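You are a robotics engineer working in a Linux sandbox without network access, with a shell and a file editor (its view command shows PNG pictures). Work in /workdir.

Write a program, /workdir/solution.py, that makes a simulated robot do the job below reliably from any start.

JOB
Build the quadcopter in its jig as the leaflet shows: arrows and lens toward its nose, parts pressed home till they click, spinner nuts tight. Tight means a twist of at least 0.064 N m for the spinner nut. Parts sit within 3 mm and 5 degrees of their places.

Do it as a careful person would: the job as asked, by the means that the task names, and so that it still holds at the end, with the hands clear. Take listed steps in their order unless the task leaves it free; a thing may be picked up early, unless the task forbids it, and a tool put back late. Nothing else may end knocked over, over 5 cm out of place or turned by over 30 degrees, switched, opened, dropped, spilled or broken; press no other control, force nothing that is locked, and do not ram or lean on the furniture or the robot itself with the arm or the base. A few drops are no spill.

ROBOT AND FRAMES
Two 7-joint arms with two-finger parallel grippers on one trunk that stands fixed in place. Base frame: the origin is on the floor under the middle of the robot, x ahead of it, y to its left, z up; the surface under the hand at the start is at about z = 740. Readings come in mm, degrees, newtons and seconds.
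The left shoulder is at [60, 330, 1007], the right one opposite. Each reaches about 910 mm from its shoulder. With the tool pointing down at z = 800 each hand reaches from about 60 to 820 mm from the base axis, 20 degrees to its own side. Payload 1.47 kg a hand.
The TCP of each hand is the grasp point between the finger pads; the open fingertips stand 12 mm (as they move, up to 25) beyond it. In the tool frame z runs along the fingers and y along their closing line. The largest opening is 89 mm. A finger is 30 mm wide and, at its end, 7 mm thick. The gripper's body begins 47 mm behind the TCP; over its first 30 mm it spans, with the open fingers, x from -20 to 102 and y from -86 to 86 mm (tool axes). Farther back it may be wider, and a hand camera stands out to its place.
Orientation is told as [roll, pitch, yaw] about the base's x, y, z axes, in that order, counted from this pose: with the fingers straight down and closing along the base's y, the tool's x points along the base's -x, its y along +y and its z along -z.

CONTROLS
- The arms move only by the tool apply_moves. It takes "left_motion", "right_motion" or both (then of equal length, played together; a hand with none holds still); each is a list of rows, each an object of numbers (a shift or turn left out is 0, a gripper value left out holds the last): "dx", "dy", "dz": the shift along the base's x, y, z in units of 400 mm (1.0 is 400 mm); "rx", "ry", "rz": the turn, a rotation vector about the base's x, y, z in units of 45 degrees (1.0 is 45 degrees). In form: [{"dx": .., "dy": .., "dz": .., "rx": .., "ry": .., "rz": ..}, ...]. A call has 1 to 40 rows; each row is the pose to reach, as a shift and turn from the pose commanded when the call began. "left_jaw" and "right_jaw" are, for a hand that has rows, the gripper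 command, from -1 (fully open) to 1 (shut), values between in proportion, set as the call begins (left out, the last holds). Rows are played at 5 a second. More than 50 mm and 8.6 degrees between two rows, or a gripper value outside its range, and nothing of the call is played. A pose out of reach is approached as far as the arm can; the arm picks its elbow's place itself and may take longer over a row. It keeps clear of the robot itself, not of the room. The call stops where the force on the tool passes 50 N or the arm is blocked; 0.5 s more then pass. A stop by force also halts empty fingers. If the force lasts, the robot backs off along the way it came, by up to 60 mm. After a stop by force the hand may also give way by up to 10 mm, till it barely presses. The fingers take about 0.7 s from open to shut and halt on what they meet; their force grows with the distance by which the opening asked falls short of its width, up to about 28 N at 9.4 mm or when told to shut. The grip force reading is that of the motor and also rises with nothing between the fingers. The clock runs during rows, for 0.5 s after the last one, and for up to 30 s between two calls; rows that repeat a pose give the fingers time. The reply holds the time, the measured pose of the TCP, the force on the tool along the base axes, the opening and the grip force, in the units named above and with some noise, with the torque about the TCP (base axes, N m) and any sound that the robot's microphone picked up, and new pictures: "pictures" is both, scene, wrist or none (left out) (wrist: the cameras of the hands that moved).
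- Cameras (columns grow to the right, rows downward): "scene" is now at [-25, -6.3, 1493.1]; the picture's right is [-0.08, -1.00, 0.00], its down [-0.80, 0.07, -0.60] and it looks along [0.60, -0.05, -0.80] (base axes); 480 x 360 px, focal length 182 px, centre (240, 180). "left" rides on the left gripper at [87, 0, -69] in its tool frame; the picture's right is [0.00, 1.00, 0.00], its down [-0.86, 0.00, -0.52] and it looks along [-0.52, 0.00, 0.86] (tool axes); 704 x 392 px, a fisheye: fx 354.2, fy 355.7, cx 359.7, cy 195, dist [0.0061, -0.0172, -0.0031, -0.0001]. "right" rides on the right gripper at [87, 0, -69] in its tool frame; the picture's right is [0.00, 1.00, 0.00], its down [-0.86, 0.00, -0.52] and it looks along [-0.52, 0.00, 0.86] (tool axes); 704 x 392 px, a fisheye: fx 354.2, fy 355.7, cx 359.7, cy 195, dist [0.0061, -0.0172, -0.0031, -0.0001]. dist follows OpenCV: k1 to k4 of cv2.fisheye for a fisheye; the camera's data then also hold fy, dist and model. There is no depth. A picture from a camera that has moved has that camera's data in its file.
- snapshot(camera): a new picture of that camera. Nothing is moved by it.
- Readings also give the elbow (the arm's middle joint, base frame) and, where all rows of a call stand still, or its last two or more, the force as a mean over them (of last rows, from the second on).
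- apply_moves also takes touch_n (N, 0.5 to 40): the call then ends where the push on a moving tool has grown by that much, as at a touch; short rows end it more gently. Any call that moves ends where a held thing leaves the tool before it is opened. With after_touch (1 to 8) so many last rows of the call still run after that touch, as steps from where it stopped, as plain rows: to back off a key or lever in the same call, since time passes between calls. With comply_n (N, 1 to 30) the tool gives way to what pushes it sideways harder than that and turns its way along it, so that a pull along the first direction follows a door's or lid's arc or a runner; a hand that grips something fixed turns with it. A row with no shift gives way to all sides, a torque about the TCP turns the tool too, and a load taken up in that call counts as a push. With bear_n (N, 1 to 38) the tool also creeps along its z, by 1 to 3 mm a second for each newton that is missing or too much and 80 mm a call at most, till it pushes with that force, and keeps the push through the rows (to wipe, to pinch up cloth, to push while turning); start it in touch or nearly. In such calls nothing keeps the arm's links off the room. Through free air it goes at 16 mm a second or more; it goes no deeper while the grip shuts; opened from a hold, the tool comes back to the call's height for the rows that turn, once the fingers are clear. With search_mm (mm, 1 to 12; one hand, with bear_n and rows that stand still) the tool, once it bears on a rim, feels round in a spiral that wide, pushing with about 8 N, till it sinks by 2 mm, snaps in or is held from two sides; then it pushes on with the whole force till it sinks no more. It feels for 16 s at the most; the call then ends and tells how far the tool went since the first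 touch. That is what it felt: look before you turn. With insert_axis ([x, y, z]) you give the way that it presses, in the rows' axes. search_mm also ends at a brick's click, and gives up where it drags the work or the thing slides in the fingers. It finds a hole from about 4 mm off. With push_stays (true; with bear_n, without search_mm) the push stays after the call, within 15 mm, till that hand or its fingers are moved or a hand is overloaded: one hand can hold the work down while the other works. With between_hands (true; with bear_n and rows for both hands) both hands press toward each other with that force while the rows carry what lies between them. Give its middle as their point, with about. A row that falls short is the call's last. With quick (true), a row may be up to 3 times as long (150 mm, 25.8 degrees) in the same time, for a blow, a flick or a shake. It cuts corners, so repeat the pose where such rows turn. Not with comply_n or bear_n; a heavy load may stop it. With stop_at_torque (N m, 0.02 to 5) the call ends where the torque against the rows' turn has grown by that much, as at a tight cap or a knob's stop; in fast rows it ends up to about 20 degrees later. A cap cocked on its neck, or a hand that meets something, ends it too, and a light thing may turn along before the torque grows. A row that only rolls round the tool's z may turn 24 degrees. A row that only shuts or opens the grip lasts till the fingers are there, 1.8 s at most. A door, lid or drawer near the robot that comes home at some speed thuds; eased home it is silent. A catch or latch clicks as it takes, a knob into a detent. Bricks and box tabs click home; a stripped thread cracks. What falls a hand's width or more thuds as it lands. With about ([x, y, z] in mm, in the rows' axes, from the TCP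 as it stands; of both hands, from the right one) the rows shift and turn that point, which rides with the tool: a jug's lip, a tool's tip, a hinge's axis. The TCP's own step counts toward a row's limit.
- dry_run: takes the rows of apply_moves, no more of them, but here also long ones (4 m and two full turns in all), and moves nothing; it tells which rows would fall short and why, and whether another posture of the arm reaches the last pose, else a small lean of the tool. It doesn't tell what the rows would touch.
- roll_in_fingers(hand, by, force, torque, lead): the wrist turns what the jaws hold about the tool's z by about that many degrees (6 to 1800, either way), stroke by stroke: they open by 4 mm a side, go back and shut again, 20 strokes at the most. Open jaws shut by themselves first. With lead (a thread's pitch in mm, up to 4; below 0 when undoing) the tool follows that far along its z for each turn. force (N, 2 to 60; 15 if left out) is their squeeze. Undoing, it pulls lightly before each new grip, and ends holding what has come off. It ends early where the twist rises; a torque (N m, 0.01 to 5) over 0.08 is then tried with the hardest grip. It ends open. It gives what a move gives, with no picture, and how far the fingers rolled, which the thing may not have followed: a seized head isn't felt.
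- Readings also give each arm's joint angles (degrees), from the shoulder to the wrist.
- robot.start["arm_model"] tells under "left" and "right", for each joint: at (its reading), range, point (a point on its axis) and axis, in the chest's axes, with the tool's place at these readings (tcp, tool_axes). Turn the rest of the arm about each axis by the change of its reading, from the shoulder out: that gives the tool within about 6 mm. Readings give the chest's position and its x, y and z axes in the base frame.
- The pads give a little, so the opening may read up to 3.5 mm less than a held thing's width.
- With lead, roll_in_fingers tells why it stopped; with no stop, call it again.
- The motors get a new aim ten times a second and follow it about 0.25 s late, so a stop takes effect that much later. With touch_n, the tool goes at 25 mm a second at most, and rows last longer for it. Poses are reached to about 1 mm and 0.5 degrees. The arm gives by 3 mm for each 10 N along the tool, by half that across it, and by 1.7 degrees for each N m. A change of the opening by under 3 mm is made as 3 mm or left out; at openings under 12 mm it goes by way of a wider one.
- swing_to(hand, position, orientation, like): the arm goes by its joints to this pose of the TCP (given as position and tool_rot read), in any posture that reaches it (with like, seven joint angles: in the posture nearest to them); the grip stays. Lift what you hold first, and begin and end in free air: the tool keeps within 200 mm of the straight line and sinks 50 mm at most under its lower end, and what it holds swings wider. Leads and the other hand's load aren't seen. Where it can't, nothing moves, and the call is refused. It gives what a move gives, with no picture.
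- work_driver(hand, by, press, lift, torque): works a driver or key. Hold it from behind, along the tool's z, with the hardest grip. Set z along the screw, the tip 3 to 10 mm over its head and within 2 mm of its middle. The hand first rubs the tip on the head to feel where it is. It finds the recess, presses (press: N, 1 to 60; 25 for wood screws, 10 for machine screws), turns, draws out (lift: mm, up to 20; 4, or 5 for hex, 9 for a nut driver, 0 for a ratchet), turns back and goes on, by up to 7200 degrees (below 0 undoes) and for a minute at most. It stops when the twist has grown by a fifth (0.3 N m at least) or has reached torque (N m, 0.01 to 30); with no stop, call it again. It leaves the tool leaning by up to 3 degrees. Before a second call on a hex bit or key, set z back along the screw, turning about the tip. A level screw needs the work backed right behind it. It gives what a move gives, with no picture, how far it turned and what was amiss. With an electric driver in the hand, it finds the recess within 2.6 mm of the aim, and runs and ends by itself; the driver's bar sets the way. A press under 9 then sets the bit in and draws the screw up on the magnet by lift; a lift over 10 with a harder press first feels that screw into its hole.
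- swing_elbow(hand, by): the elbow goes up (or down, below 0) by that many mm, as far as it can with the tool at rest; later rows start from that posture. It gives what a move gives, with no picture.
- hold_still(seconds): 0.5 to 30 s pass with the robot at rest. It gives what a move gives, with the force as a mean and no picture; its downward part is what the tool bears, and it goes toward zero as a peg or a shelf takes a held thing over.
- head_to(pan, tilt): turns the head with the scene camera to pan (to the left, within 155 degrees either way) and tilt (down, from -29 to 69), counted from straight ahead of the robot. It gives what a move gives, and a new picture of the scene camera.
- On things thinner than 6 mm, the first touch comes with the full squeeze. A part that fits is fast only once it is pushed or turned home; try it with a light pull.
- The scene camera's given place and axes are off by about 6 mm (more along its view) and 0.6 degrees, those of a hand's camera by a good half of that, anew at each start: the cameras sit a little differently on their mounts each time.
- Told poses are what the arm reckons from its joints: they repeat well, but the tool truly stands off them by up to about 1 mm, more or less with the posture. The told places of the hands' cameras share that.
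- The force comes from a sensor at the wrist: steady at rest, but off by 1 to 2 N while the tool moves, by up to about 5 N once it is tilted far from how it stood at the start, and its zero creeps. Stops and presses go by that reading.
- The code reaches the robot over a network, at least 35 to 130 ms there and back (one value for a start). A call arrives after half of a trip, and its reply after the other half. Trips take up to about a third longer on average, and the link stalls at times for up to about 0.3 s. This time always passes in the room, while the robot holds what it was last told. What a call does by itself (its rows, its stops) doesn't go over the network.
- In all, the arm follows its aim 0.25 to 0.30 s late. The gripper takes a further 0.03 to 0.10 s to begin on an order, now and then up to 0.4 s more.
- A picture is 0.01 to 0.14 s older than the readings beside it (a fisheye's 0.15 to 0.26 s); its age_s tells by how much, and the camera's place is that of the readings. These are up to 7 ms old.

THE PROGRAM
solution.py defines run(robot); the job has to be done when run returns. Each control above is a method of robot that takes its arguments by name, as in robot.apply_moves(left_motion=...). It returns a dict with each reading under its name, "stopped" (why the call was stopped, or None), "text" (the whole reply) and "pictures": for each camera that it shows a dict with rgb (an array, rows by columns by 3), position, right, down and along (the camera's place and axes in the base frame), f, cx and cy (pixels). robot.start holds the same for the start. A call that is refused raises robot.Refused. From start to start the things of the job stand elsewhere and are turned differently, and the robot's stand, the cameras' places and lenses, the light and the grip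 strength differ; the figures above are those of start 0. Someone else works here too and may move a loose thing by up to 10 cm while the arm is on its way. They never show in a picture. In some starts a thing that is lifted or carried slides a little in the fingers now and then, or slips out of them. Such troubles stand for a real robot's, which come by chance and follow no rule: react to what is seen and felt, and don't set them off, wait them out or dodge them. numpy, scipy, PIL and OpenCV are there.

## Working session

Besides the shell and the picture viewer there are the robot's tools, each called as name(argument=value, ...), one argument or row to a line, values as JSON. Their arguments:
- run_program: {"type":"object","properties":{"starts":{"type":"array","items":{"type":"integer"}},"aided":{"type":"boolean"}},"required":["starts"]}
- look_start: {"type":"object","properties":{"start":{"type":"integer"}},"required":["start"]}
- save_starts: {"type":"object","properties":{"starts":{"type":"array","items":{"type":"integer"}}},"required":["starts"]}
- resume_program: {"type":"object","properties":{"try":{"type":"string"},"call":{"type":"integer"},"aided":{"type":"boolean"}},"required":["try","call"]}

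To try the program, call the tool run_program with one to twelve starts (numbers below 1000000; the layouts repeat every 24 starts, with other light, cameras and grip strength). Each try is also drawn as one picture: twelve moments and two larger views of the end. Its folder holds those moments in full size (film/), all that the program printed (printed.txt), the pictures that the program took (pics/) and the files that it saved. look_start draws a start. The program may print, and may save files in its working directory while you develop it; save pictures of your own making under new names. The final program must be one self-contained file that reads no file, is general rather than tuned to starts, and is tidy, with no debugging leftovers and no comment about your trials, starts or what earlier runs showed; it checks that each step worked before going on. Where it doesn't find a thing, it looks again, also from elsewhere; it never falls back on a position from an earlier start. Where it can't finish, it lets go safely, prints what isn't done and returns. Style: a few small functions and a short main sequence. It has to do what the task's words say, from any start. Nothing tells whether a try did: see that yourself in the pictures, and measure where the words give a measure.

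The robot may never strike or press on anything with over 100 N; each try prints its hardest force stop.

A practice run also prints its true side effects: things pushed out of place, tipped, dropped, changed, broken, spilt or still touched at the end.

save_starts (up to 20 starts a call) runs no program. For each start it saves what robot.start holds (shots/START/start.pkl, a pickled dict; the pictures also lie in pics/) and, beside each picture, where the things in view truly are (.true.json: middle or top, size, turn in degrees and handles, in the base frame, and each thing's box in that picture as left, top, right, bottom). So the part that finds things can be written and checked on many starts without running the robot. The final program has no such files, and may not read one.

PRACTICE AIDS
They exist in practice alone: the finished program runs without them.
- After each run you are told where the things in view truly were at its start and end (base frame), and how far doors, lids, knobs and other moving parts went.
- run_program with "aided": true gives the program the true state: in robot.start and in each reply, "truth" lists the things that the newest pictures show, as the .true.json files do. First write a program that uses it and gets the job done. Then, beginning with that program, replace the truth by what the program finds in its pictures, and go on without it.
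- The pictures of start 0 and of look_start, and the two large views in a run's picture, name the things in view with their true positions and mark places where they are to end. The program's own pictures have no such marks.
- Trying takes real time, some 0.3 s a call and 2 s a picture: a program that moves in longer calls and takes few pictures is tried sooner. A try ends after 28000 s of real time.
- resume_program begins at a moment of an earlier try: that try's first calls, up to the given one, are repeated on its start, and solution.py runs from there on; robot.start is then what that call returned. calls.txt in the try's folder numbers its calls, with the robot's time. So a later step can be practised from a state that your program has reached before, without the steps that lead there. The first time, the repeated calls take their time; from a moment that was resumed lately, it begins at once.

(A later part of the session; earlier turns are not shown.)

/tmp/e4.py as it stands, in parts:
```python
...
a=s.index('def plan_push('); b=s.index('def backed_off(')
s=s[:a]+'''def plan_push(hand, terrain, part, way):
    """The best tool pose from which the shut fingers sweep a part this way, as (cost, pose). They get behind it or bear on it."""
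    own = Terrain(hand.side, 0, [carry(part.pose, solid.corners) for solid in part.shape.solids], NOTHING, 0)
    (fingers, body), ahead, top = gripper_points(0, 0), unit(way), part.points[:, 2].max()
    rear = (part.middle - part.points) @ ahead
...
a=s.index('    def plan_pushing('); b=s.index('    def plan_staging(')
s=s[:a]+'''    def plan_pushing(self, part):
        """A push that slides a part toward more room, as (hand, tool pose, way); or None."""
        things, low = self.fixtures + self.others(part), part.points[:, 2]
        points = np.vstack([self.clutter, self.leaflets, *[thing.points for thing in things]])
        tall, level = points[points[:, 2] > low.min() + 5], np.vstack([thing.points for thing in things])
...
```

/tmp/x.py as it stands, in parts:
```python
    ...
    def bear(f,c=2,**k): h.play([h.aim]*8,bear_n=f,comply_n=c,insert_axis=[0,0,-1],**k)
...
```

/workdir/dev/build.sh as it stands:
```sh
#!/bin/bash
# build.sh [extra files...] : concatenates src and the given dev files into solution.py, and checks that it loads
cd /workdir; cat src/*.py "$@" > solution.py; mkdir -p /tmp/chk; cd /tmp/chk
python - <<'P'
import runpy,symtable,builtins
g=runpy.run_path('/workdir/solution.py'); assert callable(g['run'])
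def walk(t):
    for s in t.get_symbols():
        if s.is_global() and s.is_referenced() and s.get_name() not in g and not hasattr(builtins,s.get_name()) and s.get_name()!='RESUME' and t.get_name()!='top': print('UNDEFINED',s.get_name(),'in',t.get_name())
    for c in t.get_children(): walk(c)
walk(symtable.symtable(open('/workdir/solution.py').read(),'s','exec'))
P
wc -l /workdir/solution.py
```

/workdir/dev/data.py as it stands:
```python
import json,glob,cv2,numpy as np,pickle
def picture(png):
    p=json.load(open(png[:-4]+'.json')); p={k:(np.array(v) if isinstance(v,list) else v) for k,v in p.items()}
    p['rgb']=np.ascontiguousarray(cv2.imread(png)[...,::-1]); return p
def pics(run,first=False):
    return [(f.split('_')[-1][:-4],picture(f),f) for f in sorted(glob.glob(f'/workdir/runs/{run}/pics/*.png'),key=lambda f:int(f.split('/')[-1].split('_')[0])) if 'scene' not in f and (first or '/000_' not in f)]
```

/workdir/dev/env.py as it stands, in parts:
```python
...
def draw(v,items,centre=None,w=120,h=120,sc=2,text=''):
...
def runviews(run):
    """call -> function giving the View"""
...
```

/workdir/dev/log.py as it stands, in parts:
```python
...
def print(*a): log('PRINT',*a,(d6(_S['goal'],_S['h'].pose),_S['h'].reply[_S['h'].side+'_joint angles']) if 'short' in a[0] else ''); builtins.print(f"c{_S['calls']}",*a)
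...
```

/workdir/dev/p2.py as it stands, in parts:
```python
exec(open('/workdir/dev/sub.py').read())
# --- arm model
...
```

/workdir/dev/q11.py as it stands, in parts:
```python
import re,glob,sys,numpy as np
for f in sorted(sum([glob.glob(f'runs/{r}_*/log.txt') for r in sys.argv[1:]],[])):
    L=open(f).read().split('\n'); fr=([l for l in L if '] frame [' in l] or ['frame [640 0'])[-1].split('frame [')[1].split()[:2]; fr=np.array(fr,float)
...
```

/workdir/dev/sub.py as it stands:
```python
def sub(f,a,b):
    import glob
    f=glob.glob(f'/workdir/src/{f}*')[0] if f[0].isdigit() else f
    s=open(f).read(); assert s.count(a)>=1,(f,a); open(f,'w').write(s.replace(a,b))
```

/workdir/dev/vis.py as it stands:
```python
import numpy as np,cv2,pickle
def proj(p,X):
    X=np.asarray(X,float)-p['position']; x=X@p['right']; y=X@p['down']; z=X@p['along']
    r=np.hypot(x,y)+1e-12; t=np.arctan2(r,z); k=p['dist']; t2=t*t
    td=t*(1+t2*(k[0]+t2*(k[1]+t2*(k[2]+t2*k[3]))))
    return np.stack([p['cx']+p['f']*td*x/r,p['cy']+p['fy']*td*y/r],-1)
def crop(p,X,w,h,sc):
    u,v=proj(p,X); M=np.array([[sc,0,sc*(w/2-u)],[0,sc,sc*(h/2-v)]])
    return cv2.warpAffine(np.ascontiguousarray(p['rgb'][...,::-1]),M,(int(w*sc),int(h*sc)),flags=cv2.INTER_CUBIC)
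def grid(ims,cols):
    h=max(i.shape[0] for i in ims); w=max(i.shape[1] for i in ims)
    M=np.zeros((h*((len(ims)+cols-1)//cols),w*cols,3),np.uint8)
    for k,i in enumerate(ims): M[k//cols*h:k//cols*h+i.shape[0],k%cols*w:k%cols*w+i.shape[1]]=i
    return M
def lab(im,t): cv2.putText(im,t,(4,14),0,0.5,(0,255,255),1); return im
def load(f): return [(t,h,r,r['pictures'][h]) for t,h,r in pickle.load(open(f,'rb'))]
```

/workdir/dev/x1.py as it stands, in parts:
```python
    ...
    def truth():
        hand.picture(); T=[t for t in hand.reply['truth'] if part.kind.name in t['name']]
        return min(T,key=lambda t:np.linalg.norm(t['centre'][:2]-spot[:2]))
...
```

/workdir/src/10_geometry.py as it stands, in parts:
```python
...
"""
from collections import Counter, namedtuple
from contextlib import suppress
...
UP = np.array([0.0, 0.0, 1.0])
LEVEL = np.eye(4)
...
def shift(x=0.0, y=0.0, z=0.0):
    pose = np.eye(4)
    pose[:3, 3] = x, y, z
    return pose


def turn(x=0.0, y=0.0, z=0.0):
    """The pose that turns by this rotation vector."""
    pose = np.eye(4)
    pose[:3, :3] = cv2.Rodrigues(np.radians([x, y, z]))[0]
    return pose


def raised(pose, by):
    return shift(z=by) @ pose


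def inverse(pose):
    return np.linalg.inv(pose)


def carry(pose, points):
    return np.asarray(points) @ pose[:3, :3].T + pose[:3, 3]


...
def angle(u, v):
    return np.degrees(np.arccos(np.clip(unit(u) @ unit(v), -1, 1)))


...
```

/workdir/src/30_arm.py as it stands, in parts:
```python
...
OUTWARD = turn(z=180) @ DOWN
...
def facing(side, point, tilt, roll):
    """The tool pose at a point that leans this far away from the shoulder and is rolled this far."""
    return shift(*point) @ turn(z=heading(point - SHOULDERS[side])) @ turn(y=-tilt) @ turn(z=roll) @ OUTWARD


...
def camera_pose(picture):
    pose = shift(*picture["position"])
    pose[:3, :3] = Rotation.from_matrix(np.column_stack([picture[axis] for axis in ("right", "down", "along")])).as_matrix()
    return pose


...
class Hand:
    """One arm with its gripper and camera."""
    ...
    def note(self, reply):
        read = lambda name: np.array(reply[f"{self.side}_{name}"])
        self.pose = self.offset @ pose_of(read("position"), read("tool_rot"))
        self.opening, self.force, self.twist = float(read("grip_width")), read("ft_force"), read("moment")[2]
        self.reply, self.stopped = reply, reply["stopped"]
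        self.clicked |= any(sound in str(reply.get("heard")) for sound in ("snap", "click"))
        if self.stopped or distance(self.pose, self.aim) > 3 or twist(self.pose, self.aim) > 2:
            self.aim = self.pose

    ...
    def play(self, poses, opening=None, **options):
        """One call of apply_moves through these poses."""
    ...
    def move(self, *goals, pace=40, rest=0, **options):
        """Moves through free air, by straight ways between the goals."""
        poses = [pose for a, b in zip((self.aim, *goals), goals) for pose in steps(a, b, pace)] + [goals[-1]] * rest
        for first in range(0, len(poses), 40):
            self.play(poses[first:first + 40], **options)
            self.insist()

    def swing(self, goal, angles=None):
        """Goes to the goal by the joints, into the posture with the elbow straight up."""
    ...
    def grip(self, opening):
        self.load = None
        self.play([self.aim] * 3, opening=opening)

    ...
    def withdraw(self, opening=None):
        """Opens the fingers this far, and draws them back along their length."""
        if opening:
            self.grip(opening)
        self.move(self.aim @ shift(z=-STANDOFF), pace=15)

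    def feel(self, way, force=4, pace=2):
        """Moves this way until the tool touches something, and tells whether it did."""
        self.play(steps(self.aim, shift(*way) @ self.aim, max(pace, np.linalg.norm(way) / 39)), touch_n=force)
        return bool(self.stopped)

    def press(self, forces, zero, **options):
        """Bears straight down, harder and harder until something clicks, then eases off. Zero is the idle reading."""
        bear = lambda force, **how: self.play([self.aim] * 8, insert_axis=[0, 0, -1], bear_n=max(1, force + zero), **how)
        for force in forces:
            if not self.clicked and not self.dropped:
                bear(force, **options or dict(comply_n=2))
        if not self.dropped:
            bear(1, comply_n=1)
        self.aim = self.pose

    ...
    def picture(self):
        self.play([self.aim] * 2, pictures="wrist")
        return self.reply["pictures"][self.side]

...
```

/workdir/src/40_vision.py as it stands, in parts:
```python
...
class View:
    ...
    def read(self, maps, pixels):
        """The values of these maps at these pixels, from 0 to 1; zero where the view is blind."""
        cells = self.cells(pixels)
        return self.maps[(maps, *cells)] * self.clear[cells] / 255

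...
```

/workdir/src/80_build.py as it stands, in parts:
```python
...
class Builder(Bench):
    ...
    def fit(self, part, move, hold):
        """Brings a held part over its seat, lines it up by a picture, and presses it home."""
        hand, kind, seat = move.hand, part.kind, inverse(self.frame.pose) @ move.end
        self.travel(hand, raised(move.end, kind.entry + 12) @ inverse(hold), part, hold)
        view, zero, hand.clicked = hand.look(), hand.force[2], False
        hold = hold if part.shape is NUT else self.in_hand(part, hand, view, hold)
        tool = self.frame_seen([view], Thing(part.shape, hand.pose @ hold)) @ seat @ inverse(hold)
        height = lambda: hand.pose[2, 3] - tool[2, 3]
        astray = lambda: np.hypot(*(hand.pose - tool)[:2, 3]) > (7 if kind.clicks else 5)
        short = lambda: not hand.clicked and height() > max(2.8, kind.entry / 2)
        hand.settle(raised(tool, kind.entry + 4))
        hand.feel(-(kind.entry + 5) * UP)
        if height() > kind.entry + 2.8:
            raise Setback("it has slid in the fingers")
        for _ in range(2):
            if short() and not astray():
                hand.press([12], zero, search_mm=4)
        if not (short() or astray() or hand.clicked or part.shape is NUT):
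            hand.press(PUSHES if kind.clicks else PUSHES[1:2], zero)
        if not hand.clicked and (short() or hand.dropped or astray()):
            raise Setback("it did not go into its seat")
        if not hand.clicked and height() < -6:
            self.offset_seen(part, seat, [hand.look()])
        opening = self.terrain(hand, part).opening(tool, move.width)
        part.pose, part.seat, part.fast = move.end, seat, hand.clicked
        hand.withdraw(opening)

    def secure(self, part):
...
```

```bash
cd /workdir; python - <<'E'
exec(open('dev/sub.py').read())
sub('30','''        self.clicked |= any(sound in str(reply.get("heard")) for sound in ("snap", "click"))
''','''        for sound in re.findall("snap|click|pop", str(reply.get("heard"))):
            self.clicked = sound != "pop"
''')
sub('10','from collections import','import re\nfrom collections import')
sub('30','''        """Bears straight down, harder and harder until something clicks, then eases off. Zero is the idle reading."""''','''        """Bears straight down, harder and harder until something clicks. Zero is the idle reading of the force."""''')
sub('30','''        if not self.dropped:
            bear(1, comply_n=1)
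        self.aim = self.pose''','''        # It eases off by degrees, as a sudden release would jerk the part out of its catch.
        for _ in range(4):
            if not self.dropped:
                bear(0.45 * (self.force[2] - zero), comply_n=1)
            if self.force[2] - zero < 3:
                break
        self.aim = self.pose''')
sub('80','''        part.pose, part.seat, part.fast = move.end, seat, hand.clicked
        hand.withdraw(opening)
''','''        part.pose, part.seat = move.end, seat
        hand.withdraw(opening)
        part.fast = hand.clicked
''')
E
grep -A16 "INSTALL speed" runs/048_start135/log.txt | cut -c1-170 | tail -18;  grep -A12 "move fit.*prop" runs/048_start135/log.txt | cut -c1-170 | head -14
```

```text
[569s c249] INSTALL speed controller@[ 493.5 -123.   744.2] tilt0 seat [ 0.  0. 31.] call 247
[569s c249]  move fit speed controller@[ 493.5 -123.   744.2] tilt0 left lean 0>0 w40 cost1.7 end [615.  -79.7 771. ] tilt0 tip [0. 0. 1.]
[586s c258]   sight [-0.1  0.  -0.  -0.   0.  -0.2] 0.97 speed controller@[ 493.4 -123.   744.2] tilt0 truth[ 494. -123.  744.] yaw-124.0 tilt0
[592s c260]   feel False [ 493.6 -123.4  764.9] F[0.1 0.5 0.3] w50.0
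[594s c261]   close True 39.7 [ 493.7 -123.4  765.3] F[0.1 0.7 0.3] w40.0
[595s c262]   feel False [ 493.2 -122.9  790.2] F[0.2 0.3 0. ] w40.0
[603s c268]   in hand [ 0.6  0.1  0.  -0.1 -0.2  0.3] 1.02 rival 0.73 [615.5 -80.1 806.3] truth[615. -80. 806.] yaw-90.0 tilt0
[603s c268]   frame [-0.5  0.1 -0.   0.   0.   0. ]
[612s c273]   feel False [614.5 -79.5 796.5] F[0.4 0.6 2.9] w40.0
[616s c275]   press ((20,), np.float64(0.2)) {} False (20, np.float64(17.9)) [613.7 -78.5 796.2] F[0.1 0.4 2.8] w40.0
[616s c275]   withdraw; from aim [ -0.6   1.  -23.4]
[620s c278]   frame [-0.7  0.4  0.2  0.  -0.   0. ]
[620s c278]   offset -0.5 0.47 [615.  -79.7 775. ] truth[614. -79. 775.] yaw-90.0 tilt0
[620s c278] INSTALL flight controller@[841.2 103.3 744.2] tilt0 seat [ 0.  0. 39.] call 276
[620s c278]  PUSH flight controller@[841.2 103.3 744.2] tilt0 left [846.6  85.7 768.1] [ 0.5 -0.5 -0.7] [-25.   43.3   0. ]
[640s c285]   feel True [846.5  85.7 768.5] F[0.2 0.9 0.8] w0.0
[646s c286]   feel False [821.2 129.2 769.7] F[ 0.7 -0.3  3.7] w0.0
[1139s c546]  move fit green propeller@[ 510.7 -286.   760.2] tilt0 right lean 0>0 w13 cost1.5 end [ 681.  -153.7  788. ] tilt0 tip [-5.  0.  1.]
[1152s c553]   sight [-0.   0.2 -0.   0.  -0.   0. ] 0.83 green propeller@[ 510.6 -285.8  760.2] tilt0 truth[ 510. -286.  760.] yaw-93.0 tilt0
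[1158s c555]   feel False [ 510.4 -291.   782.3] F[ 0.  -0.3  0.1] w23.0
[1160s c556]   close True 13.0 [ 510.5 -291.   782.2] F[-0.2 -0.3  0.2] w13.3
[1162s c557]   feel False [ 510.5 -291.   807.7] F[-0.3 -0.3  0. ] w13.3
[1167s c562]   in hand [ 1.1  0.6  0.  -0.   0.7 -0.9] 0.74 rival 0.68 [ 682.  -153.3  820.2] truth[ 682. -153.  820.] yaw-138.0 tilt0
[1167s c562]   frame [-0.5  0.1  0.1  0.   0.   0. ]
[1175s c567]   feel False [ 675.7 -157.   814.4] F[-0.9 -0.1  2.3] w13.0
[1180s c569]   press ((20,), np.float64(0.0)) {} False (20, np.float64(19.5)) [ 675.3 -157.6  814.3] F[-0.2  0.1  2.7] w13.0
[1180s c569]   withdraw; from aim [ -0.3  -0.5 -19.9]
[1184s c572]   frame [-0.8 -0.3  0.1  0.   0.  -0. ]
[1184s c572]   offset 0.0 0.77 [ 681.  -153.7  792. ] truth[ 680. -154.  792.] yaw-139.0 tilt0
[1184s c572] INSTALL pink propeller@[ 594.5 -284.2  750.2] tilt0 seat [66. 74. 48.] call 570
--
```

```bash
cd /workdir; cat > dev/x6.py <<'E'

def run(robot):
    side='left' if robot.start['clock']<1000 else 'right'
    h=Hand.__new__(Hand); h.robot,h.side,h.aim,h.mount,h.offset,h.load,h.clicked=robot,side,LEVEL,LEVEL,LEVEL,None,False; h.note(robot.start)
    F=open('out.txt','w')
    def say(tag): F.write(f"{tag} {h.pose[:3,3].round(2)} F{h.force} w{h.opening} {h.reply.get('heard') or ''}\n"); F.flush()
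    bear=lambda f,n=10,**k: h.play([h.aim]*n,insert_axis=[0,0,-1],bear_n=f,**k)
    say('start')
    for f in 20,26,32,38,18,8,2: bear(f,comply_n=2); say(f)
    h.aim=h.pose; h.withdraw(h.opening+6)
    if side=='left':
        h.lens=inverse(h.pose)@camera_pose(h.picture())
        h.move(raised(h.aim,120)); h.grip(89)
        for y,z in (-10,900),(-150,900),(-80,830):
            pose=facing('left',np.array([600,y,950.]),35,0)
            pose=turn(y=-75)@OUTWARD; pose=shift(*np.array([900,y,z])-carry(pose@h.lens,230*UP))@pose
            pose=raised(pose,max(0,900-pose[2,3])); h.swing(pose); h.picture()
E
dev/build.sh dev/x6.py
```

```text
1873 /workdir/solution.py
```

resume_program(
  try="048_start135",
  call=273,
)

```text
start 135: the program ran to its end; ended at 653 s after 18 calls; force stops 0; side effects: none; picture: runs/050_start135/film.png
truly, at the start (base frame, mm): green propeller middle [510.0, -286.0, 760.0], turned -93.0 degrees; pink propeller middle [594.0, -284.0, 750.0], turned -85.0 degrees; green propeller middle [545.0, -296.0, 750.0], turned -92.0 degrees; pink propeller middle [698.0, -275.0, 750.0], turned -83.0 degrees; speed controller middle [494.0, -123.0, 744.0], turned -124.0 degrees; brushless motor middle [346.0, -275.0, 752.0], turned 86.0 degrees; spinner nut middle [751.0, -180.0, 748.0], turned -122.0 degrees; brushless motor middle [681.0, -367.0, 752.0], turned 11.0 degrees; spinner nut middle [399.0, -272.0, 748.0], turned -20.0 degrees; brushless motor middle [391.0, -182.0, 752.0], turned 31.0 degrees; spinner nut middle [469.0, -182.0, 748.0], turned 143.0 degrees; brushless motor middle [637.0, -458.0, 752.0], turned 32.0 degrees; spinner nut middle [679.0, -519.0, 748.0], turned 17.0 degrees; flight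 controller middle [841.0, 103.0, 744.0], turned 107.0 degrees; nose camera middle [672.0, 74.0, 750.0], turned 35.0 degrees; radio receiver middle [605.0, 168.0, 749.0], turned -86.0 degrees
truly, at the end (base frame, mm): green propeller middle [510.0, -286.0, 760.0], turned -93.0 degrees; pink propeller middle [594.0, -284.0, 750.0], turned -85.0 degrees; green propeller middle [545.0, -296.0, 750.0], turned -92.0 degrees; pink propeller middle [698.0, -275.0, 750.0], turned -83.0 degrees; speed controller middle [614.0, -79.0, 775.0], turned -90.0 degrees; brushless motor middle [549.0, -6.0, 786.0], turned 160.0 degrees; spinner nut middle [751.0, -180.0, 748.0], turned -122.0 degrees; spinner nut middle [399.0, -272.0, 748.0], turned -20.0 degrees; brushless motor middle [549.0, -154.0, 786.0], turned 62.0 degrees; spinner nut middle [469.0, -182.0, 748.0], turned 143.0 degrees; brushless motor middle [681.0, -6.0, 786.0], turned -129.0 degrees; flight controller middle [841.0, 103.0, 744.0], turned 107.0 degrees; nose camera middle [672.0, 74.0, 750.0], turned 35.0 degrees; radio receiver middle [605.0, 168.0, 749.0], turned -86.0 degrees; top deck middle [566.0, 90.0, 755.0], turned -90.0 degrees; drone battery middle [434.0, -81.0, 751.0], turned 174.0 degrees
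```

resume_program(
  try="048_start135",
  call=567,
)

```text
start 135: the program ran to its end; ended at 1202 s after 9 calls; force stops 0; side effects: none; picture: runs/051_start135/film.png
truly, at the start (base frame, mm): green propeller middle [510.0, -286.0, 760.0], turned -93.0 degrees; pink propeller middle [594.0, -284.0, 750.0], turned -85.0 degrees; green propeller middle [545.0, -296.0, 750.0], turned -92.0 degrees; pink propeller middle [698.0, -275.0, 750.0], turned -83.0 degrees; speed controller middle [494.0, -123.0, 744.0], turned -124.0 degrees; brushless motor middle [346.0, -275.0, 752.0], turned 86.0 degrees; spinner nut middle [751.0, -180.0, 748.0], turned -122.0 degrees; brushless motor middle [681.0, -367.0, 752.0], turned 11.0 degrees; spinner nut middle [399.0, -272.0, 748.0], turned -20.0 degrees; brushless motor middle [391.0, -182.0, 752.0], turned 31.0 degrees; spinner nut middle [469.0, -182.0, 748.0], turned 143.0 degrees; brushless motor middle [637.0, -458.0, 752.0], turned 32.0 degrees; spinner nut middle [679.0, -519.0, 748.0], turned 17.0 degrees; flight controller middle [841.0, 103.0, 744.0], turned 107.0 degrees; nose camera middle [672.0, 74.0, 750.0], turned 35.0 degrees; radio receiver middle [605.0, 168.0, 749.0], turned -86.0 degrees
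truly, at the end (base frame, mm): green propeller middle [680.0, -154.0, 792.0], turned -140.0 degrees; pink propeller middle [594.0, -284.0, 750.0], turned -85.0 degrees; green propeller middle [545.0, -296.0, 750.0], turned -92.0 degrees; pink propeller middle [698.0, -275.0, 750.0], turned -83.0 degrees; brushless motor middle [549.0, -6.0, 786.0], turned 160.0 degrees; spinner nut middle [751.0, -180.0, 748.0], turned -122.0 degrees; brushless motor middle [681.0, -154.0, 786.0], turned 117.0 degrees; spinner nut middle [399.0, -272.0, 748.0], turned -20.0 degrees; brushless motor middle [549.0, -154.0, 786.0], turned 62.0 degrees; spinner nut middle [469.0, -182.0, 748.0], turned 143.0 degrees; brushless motor middle [681.0, -6.0, 786.0], turned -129.0 degrees; spinner nut middle [679.0, -519.0, 748.0], turned 17.0 degrees; nose camera middle [561.0, -80.0, 779.0], turned -90.0 degrees; top deck middle [626.0, -80.0, 799.0], turned -90.0 degrees; drone battery middle [609.0, -80.0, 809.0], turned -90.0 degrees; navigation puck middle [656.0, -80.0, 807.0], turned -122.0 degrees
```

```bash
cd /workdir; cat runs/050_start135/out.txt runs/051_start135/out.txt; ls runs/050_start135/pics | tail; rm -f v/a.png; python - <<'E'
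import cv2,glob,numpy as np
F=sorted(glob.glob('runs/050_start135/pics/*left.png'))[-3:]
I=[cv2.resize(cv2.imread(f),None,fx=2,fy=2,interpolation=cv2.INTER_CUBIC) for f in F]
cv2.imwrite('v/a.png',np.vstack(I[:2]))
E
```

```text
start [613.2 -79.1 796.3] F[0.1 0.4 2.8] w40.0 
20 [614.7 -80.1 795.8] F[-2.   2.3 19.5] w40.0 
26 [614.7 -80.  792.4] F[-1.5  1.8 24.2] w40.0 
32 [614.8 -80.1 792.2] F[-2.8  3.  33.1] w40.0 
38 [614.9 -80.1 792.1] F[-0.8  1.8 37.6] w40.0 
18 [614.3 -79.7 792.1] F[ 1.7 -0.9 18.5] w40.0 
8 [614.  -79.3 792.3] F[ 1.6 -0.3  8. ] w40.0 
2 [613.5 -79.  792.4] F[0.6 0.1 1.2] w40.0 
start [ 675.7 -157.   814.1] F[-0.2  0.1  2.7] w13.0 
20 [ 676.8 -157.   814.1] F[-1.1 -0.9 20.1] w13.0 
26 [ 676.8 -156.9  813.7] F[-1.7 -1.  25.9] w13.0 
32 [ 676.7 -156.9  813.6] F[-0.7 -0.7 31.5] w13.0 
38 [ 676.7 -156.7  812. ] F[-1.5 -0.9 37. ] w13.0 
18 [ 675.7 -156.5  812.2] F[ 2.2  0.3 17.7] w13.0 
8 [ 675.2 -156.8  812.5] F[2.6 0.8 8.2] w13.0 
2 [ 675.5 -157.   813. ] F[2.6 0.8 1.5] w13.0 
321_left.json
321_left.png
325_left.json
325_left.png
327_left.json
327_left.png
329_left.json
329_left.png
```

View /workdir/v/a.png

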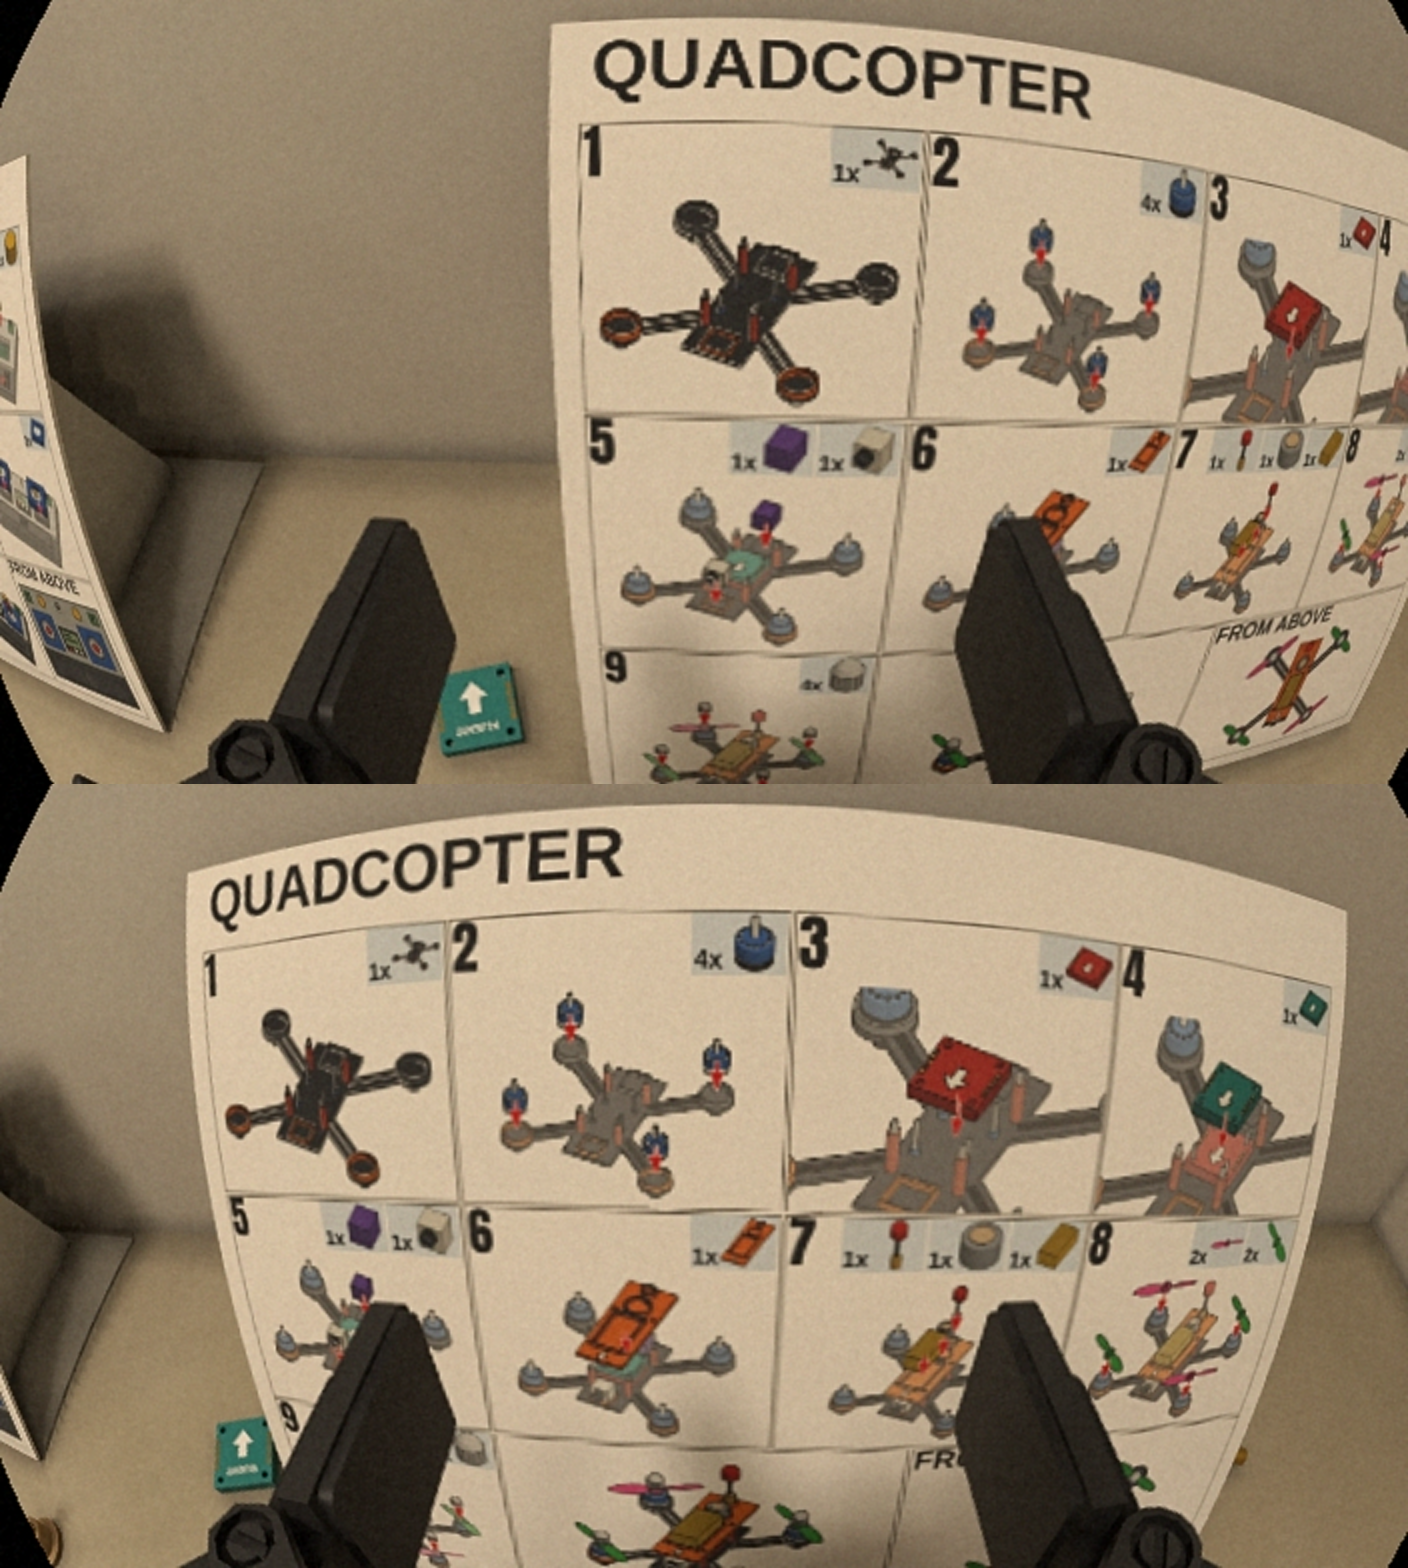

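```bash
cd /workdir; cat > dev/x6.py <<'E'

def run(robot):
    side='left'
    h=Hand.__new__(Hand); h.robot,h.side,h.aim,h.mount,h.offset,h.load,h.clicked=robot,side,LEVEL,LEVEL,LEVEL,None,False; h.note(robot.start)
    F=open('out.txt','w')
    def say(tag): F.write(f"{tag} {h.pose[:3,3].round(2)} F{h.force} w{h.opening} {h.reply.get('heard') or ''}\n"); F.flush()
    bear=lambda f,n=10,**k: h.play([h.aim]*n,insert_axis=[0,0,-1],bear_n=f,**k)
    h.aim=h.pose; h.withdraw(h.opening+6); h.grip(0); h.grip(0); h.feel(-55*UP); say('touch')
    for f in 10,20,26,32,38,18,8,2: bear(f,comply_n=2); say(f)
    h.aim=h.pose; h.withdraw()
E
dev/build.sh dev/x6.py
```

```text
1866 /workdir/solution.py
```

resume_program(
  try="048_start135",
  call=273,
)

```text
start 135: the program ran to its end; ended at 651 s after 14 calls; force stops 0; side effects: none; picture: runs/052_start135/film.png
truly, at the start (base frame, mm): green propeller middle [510.0, -286.0, 760.0], turned -93.0 degrees; pink propeller middle [594.0, -284.0, 750.0], turned -85.0 degrees; green propeller middle [545.0, -296.0, 750.0], turned -92.0 degrees; pink propeller middle [698.0, -275.0, 750.0], turned -83.0 degrees; speed controller middle [494.0, -123.0, 744.0], turned -124.0 degrees; brushless motor middle [346.0, -275.0, 752.0], turned 86.0 degrees; spinner nut middle [751.0, -180.0, 748.0], turned -122.0 degrees; brushless motor middle [681.0, -367.0, 752.0], turned 11.0 degrees; spinner nut middle [399.0, -272.0, 748.0], turned -20.0 degrees; brushless motor middle [391.0, -182.0, 752.0], turned 31.0 degrees; spinner nut middle [469.0, -182.0, 748.0], turned 143.0 degrees; brushless motor middle [637.0, -458.0, 752.0], turned 32.0 degrees; spinner nut middle [679.0, -519.0, 748.0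], turned 17.0 degrees; flight controller middle [841.0, 103.0, 744.0], turned 107.0 degrees; nose camera middle [672.0, 74.0, 750.0], turned 35.0 degrees; radio receiver middle [605.0, 168.0, 749.0], turned -86.0 degrees
truly, at the end (base frame, mm): green propeller middle [510.0, -286.0, 760.0], turned -93.0 degrees; pink propeller middle [594.0, -284.0, 750.0], turned -85.0 degrees; green propeller middle [545.0, -296.0, 750.0], turned -92.0 degrees; pink propeller middle [698.0, -275.0, 750.0], turned -83.0 degrees; speed controller middle [614.0, -79.0, 775.0], turned -90.0 degrees; brushless motor middle [549.0, -6.0, 786.0], turned 160.0 degrees; spinner nut middle [751.0, -180.0, 748.0], turned -122.0 degrees; brushless motor middle [681.0, -154.0, 786.0], turned 117.0 degrees; spinner nut middle [399.0, -272.0, 748.0], turned -20.0 degrees; brushless motor middle [549.0, -154.0, 786.0], turned 62.0 degrees; spinner nut middle [469.0, -182.0, 748.0], turned 143.0 degrees; brushless motor middle [681.0, -6.0, 786.0], turned -129.0 degrees; nose camera middle [672.0, 74.0, 750.0], turned 35.0 degrees; radio receiver middle [605.0, 168.0, 749.0], turned -86.0 degrees; top deck middle [566.0, 90.0, 755.0], turned -90.0 degrees; drone battery middle [434.0, -81.0, 751.0], turned 174.0 degrees
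```

```bash
cd /workdir; cat runs/052_start135/out.txt
```

```text
touch [613.  -79.  803.2] F[0.3 0.5 0.7] w0.0 
10 [614.  -79.5 803.2] F[-1.   1.8 10.7] w0.0 
20 [614.4 -79.9 803.2] F[-0.1  1.  19.6] w0.0 
26 [614.5 -79.8 803.1] F[-0.5  1.7 26.1] w0.0 
32 [614.5 -79.8 803.1] F[ 0.1  1.1 31. ] w0.0 
38 [614.7 -80.  803.2] F[ 0.2  1.1 37.7] w0.0 
18 [613.3 -79.2 803. ] F[ 1.9 -1.4 18.7] w0.0 
8 [613.  -78.9 803. ] F[ 0.9 -0.2  8.4] w0.0 
2 [610.9 -76.7 803.3] F[ 0.9 -0.6  2.7] w0.0 
```

```bash
cd /workdir; cat > dev/q17.py <<'E'
import pickle,glob,sys,numpy as np
for r in sorted(sum([glob.glob(f'runs/{p}*') for p in sys.argv[1:]],[])):
    try: T=pickle.load(open(r+'/truth.pkl','rb')); S=pickle.load(open(sorted(glob.glob(r+'/state_*'))[0],'rb'))
    except Exception: continue
    F=S['frame']; last={}
    for c,t in T.items():
        for x in t or []:
            p=(np.linalg.inv(F)@np.r_[x['centre'],1])[:3]
            if abs(p[0])<80 and abs(p[1])<85 and p[2]>30 and x['centre'][2]<830: last[x['name'].split()[-1][:4]+x['name'][0],round(p[0]/45),round(p[1]/60)]=(c,int(x['centre'][2]),x['tilt'],x['yaw'])
    print(r[5:],' '.join(f"{k[0]}:{v[1]}/{v[2]}" for k,v in sorted(last.items())))
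E
python dev/q17.py 045 046 048; python -c "
import json; d=json.load(open('/workdir/shots/0/pics/000_scene.true.json'))
for t in d['things']: print(t)" | cut -c1-330
```

```text
045_start72 antev:827/0 battd:809/0 camen:779/0 contf:783/0 conts:775/0 deckt:799/0 framq:775/0 motob:786/0 motob:786/0 motob:786/0 motob:786/0 nuts:809/0 nuts:806/0 nuts:806/0 nuts:806/0 propg:792/180 propg:792/0 propp:792/0 propp:792/180 puckn:806/0 recer:777/0
045_start73 antev:827/0 battd:809/0 battd:806/3 camen:779/0 camen:775/3 contf:783/0 contf:780/3 conts:772/3 conts:772/3 deckt:795/3 deckt:795/3 framq:775/0 motob:786/0 motob:786/3 motob:786/3 motob:786/0 motob:786/0 motob:786/3 nuts:806/3 nuts:806/3 nuts:809/0 nuts:806/0 nuts:806/3 propg:792/3 propg:792/3 propg:792/0 propp:792/180 propp:792/0 propp:792/3 puckn:806/0 puckn:803/3 recer:774/3 recer:777/0 recer:774/3
045_start74 antev:827/0 battd:809/0 camen:779/0 contf:783/0 conts:775/0 deckt:799/0 framq:775/0 motob:786/0 motob:786/0 motob:786/0 motob:786/0 motob:804/1 propg:792/0 propg:792/0 propg:820/0 propp:819/1 propp:792/0 puckn:806/0 recer:777/0
045_start75 antev:827/0 battd:809/0 camen:779/0 contf:783/0 conts:775/0 deckt:799/0 motob:786/0 motob:786/0 motob:786/0 motob:786/0 nuts:809/0 nuts:806/0 nuts:806/0 nuts:806/0 propg:792/0 propg:792/0 propp:822/4 propp:792/0 propp:792/0 puckn:806/0 recer:777/0
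045_start76 antev:827/0 battd:805/4 battd:806/3 camen:775/3 camen:779/0 contf:778/4 contf:780/3 conts:770/4 conts:785/6 deckt:793/4 deckt:799/0 deckt:795/3 framq:775/0 motob:786/3 motob:786/3 motob:786/0 motob:786/4 nuts:806/3 nuts:807/3 nuts:806/0 nuts:806/4 nuts:825/0 nuts:825/0 propg:792/177 propg:792/0 propg:792/180 propg:792/180 propp:792/0 propp:792/3 propp:792/4 propp:792/0 puckn:806/0 recer:777/0 recer:787/6
045_start77 antev:827/0 battd:809/0 camen:779/0 contf:783/0 conts:775/0 deckt:799/0 framq:775/0 motob:786/0 motob:786/0 motob:786/0 motob:786/0 nuts:827/0 nuts:806/0 nuts:806/0 nuts:809/0 nuts:806/0 propg:792/0 propg:792/0 propp:792/0 propp:792/0 puckn:806/0 recer:777/0
045_start78 antev:828/0 battd:809/0 camen:779/0 contf:783/0 conts:775/0 deckt:799/0 framq:775/0 motob:786/0 motob:786/0 motob:786/0 motob:786/0 nuts:809/0 nuts:806/0 nuts:806/0 nuts:806/0 propg:792/0 propg:792/0 propp:792/0 propp:792/0 puckn:806/0 recer:777/0
045_start87 battd:809/0 camen:779/0 contf:783/0 conts:775/0 deckt:799/0 framq:775/0 motob:786/0 motob:786/0 motob:786/0 motob:786/0 nuts:809/0 nuts:806/0 nuts:806/0 nuts:806/0 nuts:825/0 propg:792/0 propg:792/0 propp:792/0 propp:792/0 puckn:806/0 recer:777/0
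046_start79 antev:827/0 battd:810/0 camen:779/0 contf:783/0 conts:775/0 deckt:799/0 framq:775/0 motob:786/0 motob:786/0 motob:786/0 motob:786/0 nuts:809/0 nuts:806/0 nuts:806/0 nuts:806/0 propg:792/0 propg:792/0 propp:792/0 propp:792/0 puckn:806/0 recer:777/0
046_start80 antev:827/0 battd:809/0 camen:779/0 contf:783/0 conts:775/0 deckt:799/0 framq:775/0 motob:786/0 motob:786/0 motob:786/0 motob:786/0 nuts:809/0 nuts:806/0 nuts:806/0 nuts:806/0 propg:792/180 propg:792/180 propp:792/0 propp:792/0 puckn:806/0 recer:777/0
046_start81 antev:827/0 battd:809/0 camen:779/0 contf:783/0 conts:775/0 deckt:799/0 framq:775/0 motob:786/0 motob:786/0 motob:786/0 motob:786/0 nuts:806/0 nuts:806/0 nuts:809/0 nuts:806/0 propg:792/0 propg:792/0 propp:792/180 propp:792/0 puckn:807/0 recer:777/0
046_start82 antev:827/0 battd:809/0 camen:779/0 contf:783/0 conts:775/0 deckt:799/0 framq:775/0 motob:786/0 motob:786/0 motob:786/0 motob:786/0 nuts:809/0 nuts:806/0 nuts:806/0 nuts:806/0 propg:792/0 propg:792/0 propp:792/180 propp:792/0 puckn:806/0 recer:777/0
046_start83 antev:827/0 battd:810/0 camen:779/0 contf:783/0 conts:775/0 deckt:799/0 framq:775/0 motob:786/0 motob:786/0 motob:786/0 motob:786/0 nuts:809/0 nuts:806/0 nuts:806/0 nuts:806/0 propg:792/0 propg:792/0 propp:792/0 propp:792/0 puckn:806/0 recer:777/0
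046_start95 antev:827/0 battd:809/0 camen:779/0 contf:783/0 conts:775/0 deckt:799/0 framq:775/0 motob:786/0 motob:786/0 motob:786/0 motob:786/0 nuts:809/0 nuts:806/0 nuts:806/0 nuts:806/0 propg:792/0 propg:792/0 propp:792/0 propp:792/0 puckn:806/0 recer:777/0
046_start97 battd:809/0 camen:779/0 contf:783/0 conts:775/0 deckt:799/0 framq:775/0 motob:786/0 motob:786/0 motob:786/0 motob:786/0 nuts:809/0 nuts:806/0 nuts:806/0 nuts:806/0 propg:792/0 propg:792/0 propp:792/180 propp:792/0 puckn:806/0 recer:777/0
046_start98 camen:779/0 contf:783/0 conts:775/0 deckt:799/0 motob:786/0 motob:786/0 motob:786/0 motob:786/0 propg:792/0 propp:792/0 recer:777/0
048_start121 antev:827/0 battd:809/0 camen:779/0 contf:783/0 conts:775/0 deckt:799/0 framq:775/0 motob:786/0 motob:786/0 motob:786/0 motob:786/0 nuts:809/0 nuts:806/0 nuts:806/0 nuts:806/0 propg:792/0 propg:792/0 propp:792/180 propp:792/0 puckn:806/0 recer:777/0
048_start122 antev:827/0 battd:809/0 camen:779/0 contf:783/0 conts:775/0 deckt:799/0 framq:775/0 motob:786/0 motob:786/0 motob:786/0 motob:786/0 nuts:806/0 nuts:806/0 nuts:809/0 nuts:806/0 propg:792/0 propg:792/0 propp:792/0 propp:792/0 puckn:806/0 recer:777/0
048_start124 antev:827/0 battd:809/0 camen:779/0 contf:783/0 conts:775/0 deckt:799/0 framq:775/0 motob:786/0 motob:786/0 motob:786/0 motob:786/0 nuts:809/0 nuts:806/0 nuts:806/0 nuts:806/0 propg:792/0 propg:792/180 propp:792/0 propp:792/0 puckn:806/0 recer:777/0
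048_start128 antev:827/0 battd:809/0 camen:779/0 contf:783/0 conts:775/0 deckt:799/0 framq:775/0 motob:786/0 motob:786/0 motob:786/0 motob:786/0 nuts:809/0 nuts:806/0 nuts:806/0 nuts:806/0 propg:792/180 propg:792/180 propp:792/0 propp:792/0 puckn:806/0 recer:777/0
048_start135 battd:809/0 camen:779/0 contf:783/0 conts:775/0 deckt:799/0 motob:786/0 motob:786/0 motob:786/0 motob:786/0 nuts:809/0 nuts:806/0 nuts:806/0 nuts:806/0 propg:792/0 propg:792/0 propp:792/0 propp:792/0 recer:777/0
048_start137 battd:809/0 camen:779/0 contf:783/0 conts:775/0 deckt:799/0 framq:775/0 motob:804/0 motob:786/0 motob:786/0 motob:786/0 motob:786/0 nuts:809/0 nuts:806/0 nuts:806/0 nuts:806/0 propg:792/0 propg:792/0 propp:820/0 propp:792/0 propp:792/0 puckn:806/0 recer:777/0
048_start141 antev:827/0 battd:809/0 camen:779/0 contf:783/0 conts:775/0 deckt:799/0 framq:775/0 motob:786/0 motob:786/0 motob:786/0 motob:786/0 nuts:809/0 nuts:806/0 nuts:806/0 nuts:806/0 propg:792/0 propg:792/0 propp:792/0 propp:792/0 puckn:806/0 recer:777/0
048_start142 antev:827/0 battd:809/0 camen:779/0 contf:783/0 conts:775/0 deckt:799/0 framq:775/0 motob:786/0 motob:786/0 motob:786/0 motob:786/0 nuts:809/0 nuts:806/0 nuts:806/0 nuts:806/0 propg:792/0 propg:792/0 propp:792/0 propp:792/0 recer:777/0
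{'name': 'green propeller', 'centre': [517.0, -252.0, 750.0], 'size': [89.0, 13.0, 8.0], 'yaw': -115.0, 'tilt': 0, 'foot_top_z': [746.0, 754.0], 'box': [271, 175, 288, 181]}
{'name': 'pink propeller', 'centre': [714.0, -222.0, 753.0], 'size': [89.0, 13.0, 8.0], 'yaw': -64.0, 'tilt': 89, 'foot_top_z': [746.0, 759.0]}
{'name': 'green propeller', 'centre': [579.0, -229.0, 750.0], 'size': [89.0, 13.0, 8.0], 'yaw': -105.0, 'tilt': 180, 'foot_top_z': [746.0, 754.0], 'box': [265, 167, 281, 171]}
{'name': 'pink propeller', 'centre': [644.0, -223.0, 750.0], 'size': [89.0, 13.0, 8.0], 'yaw': -101.0, 'tilt': 0, 'foot_top_z': [746.0, 754.0]}
{'name': 'speed controller', 'centre': [437.0, -31.0, 744.0], 'size': [40.0, 40.0, 8.0], 'yaw': -105.0, 'tilt': 0, 'foot_top_z': [740.0, 748.0], 'box': [233, 190, 243, 199]}
{'name': 'brushless motor', 'centre': [891.0, -339.0, 752.0], 'size': [24.0, 24.0, 36.0], 'yaw': 12.0, 'tilt': 90, 'foot_top_z': [738.0, 766.0]}
{'name': 'spinner nut', 'centre': [523.0, -365.0, 748.0], 'size': [16.0, 16.0, 19.0], 'yaw': -16.0, 'tilt': 90, 'foot_top_z': [740.0, 756.0]}
{'name': 'brushless motor', 'centre': [463.0, -156.0, 752.0], 'size': [24.0, 24.0, 36.0], 'yaw': 15.0, 'tilt': 90, 'foot_top_z': [738.0, 766.0]}
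{'name': 'spinner nut', 'centre': [368.0, -271.0, 748.0], 'size': [16.0, 16.0, 19.0], 'yaw': 131.0, 'tilt': 90, 'foot_top_z': [740.0, 756.0]}
{'name': 'brushless motor', 'centre': [693.0, -411.0, 752.0], 'size': [24.0, 24.0, 36.0], 'yaw': 0.0, 'tilt': 90, 'foot_top_z': [738.0, 766.0]}
{'name': 'spinner nut', 'centre': [716.0, -329.0, 748.0], 'size': [16.0, 16.0, 19.0], 'yaw': -146.0, 'tilt': 90, 'foot_top_z': [740.0, 756.0]}
{'name': 'brushless motor', 'centre': [833.0, -324.0, 752.0], 'size': [24.0, 24.0, 36.0], 'yaw': 7.0, 'tilt': 90, 'foot_top_z': [738.0, 766.0]}
{'name': 'spinner nut', 'centre': [472.0, -100.0, 748.0], 'size': [16.0, 16.0, 19.0], 'yaw': 7.0, 'tilt': 90, 'foot_top_z': [740.0, 756.0]}
{'name': 'flight controller', 'centre': [743.0, 12.0, 744.0], 'size': [40.0, 40.0, 8.0], 'yaw': -14.0, 'tilt': 0, 'foot_top_z': [740.0, 748.0], 'box': [223, 147, 231, 154]}
{'name': 'nose camera', 'centre': [380.0, 184.0, 750.0], 'size': [19.0, 27.0, 21.0], 'yaw': 96.0, 'tilt': 0, 'foot_top_z': [740.0, 761.0], 'box': [189, 204, 195, 211]}
{'name': 'radio receiver', 'centre': [544.0, 201.0, 749.0], 'size': [18.0, 22.0, 18.0], 'yaw': -25.0, 'tilt': 0, 'foot_top_z': [740.0, 758.0]}
```

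```bash
cd /workdir; cat > dev/q18.py <<'E'
exec(open('/workdir/dev/env.py').read())
out={0:[],180:[]}
for run in ['048_start128','048_start124','048_start121','046_start80','046_start82','046_start97']:
    T=pickle.load(open(f'runs/{run}/truth.pkl','rb')); R=runviews(run); V=pickle.load(open(f'runs/{run}/views.pkl','rb'))
    for c,s,meta,*_ in V:
        for t in T.get(c) or []:
            d=np.linalg.norm(np.array(t['centre'])-meta['position'])
            if 'propeller' in t['name'] and t['tilt'] in (0,180) and d<175 and t['centre'][2]<795 and angle(np.array(t['centre'])-meta['position'],np.array(meta['along']))<25:
                out[t['tilt']].append((d,run,c,t))
ims=[]
for k in 0,180:
    L=sorted(out[k],key=lambda x:x[0]); print(k,len(L)); seen=set(); n=0
    for d,run,c,t in L:
        key=(run,tuple(np.round(np.array(t['centre'])/10)))
        if key in seen: continue
        seen.add(key); v=runviews(run)[c]()
        ims.append(draw(v,[],t['centre'],230,110,2,f"{k} {run[-3:]} c{c} d{d:.0f}")); n+=1
        if n==6: break
cv2.imwrite('v/a.png',grid(ims,3))
E
rm -f v/a.png; python dev/q18.py
```

```text
0 60
180 39
```

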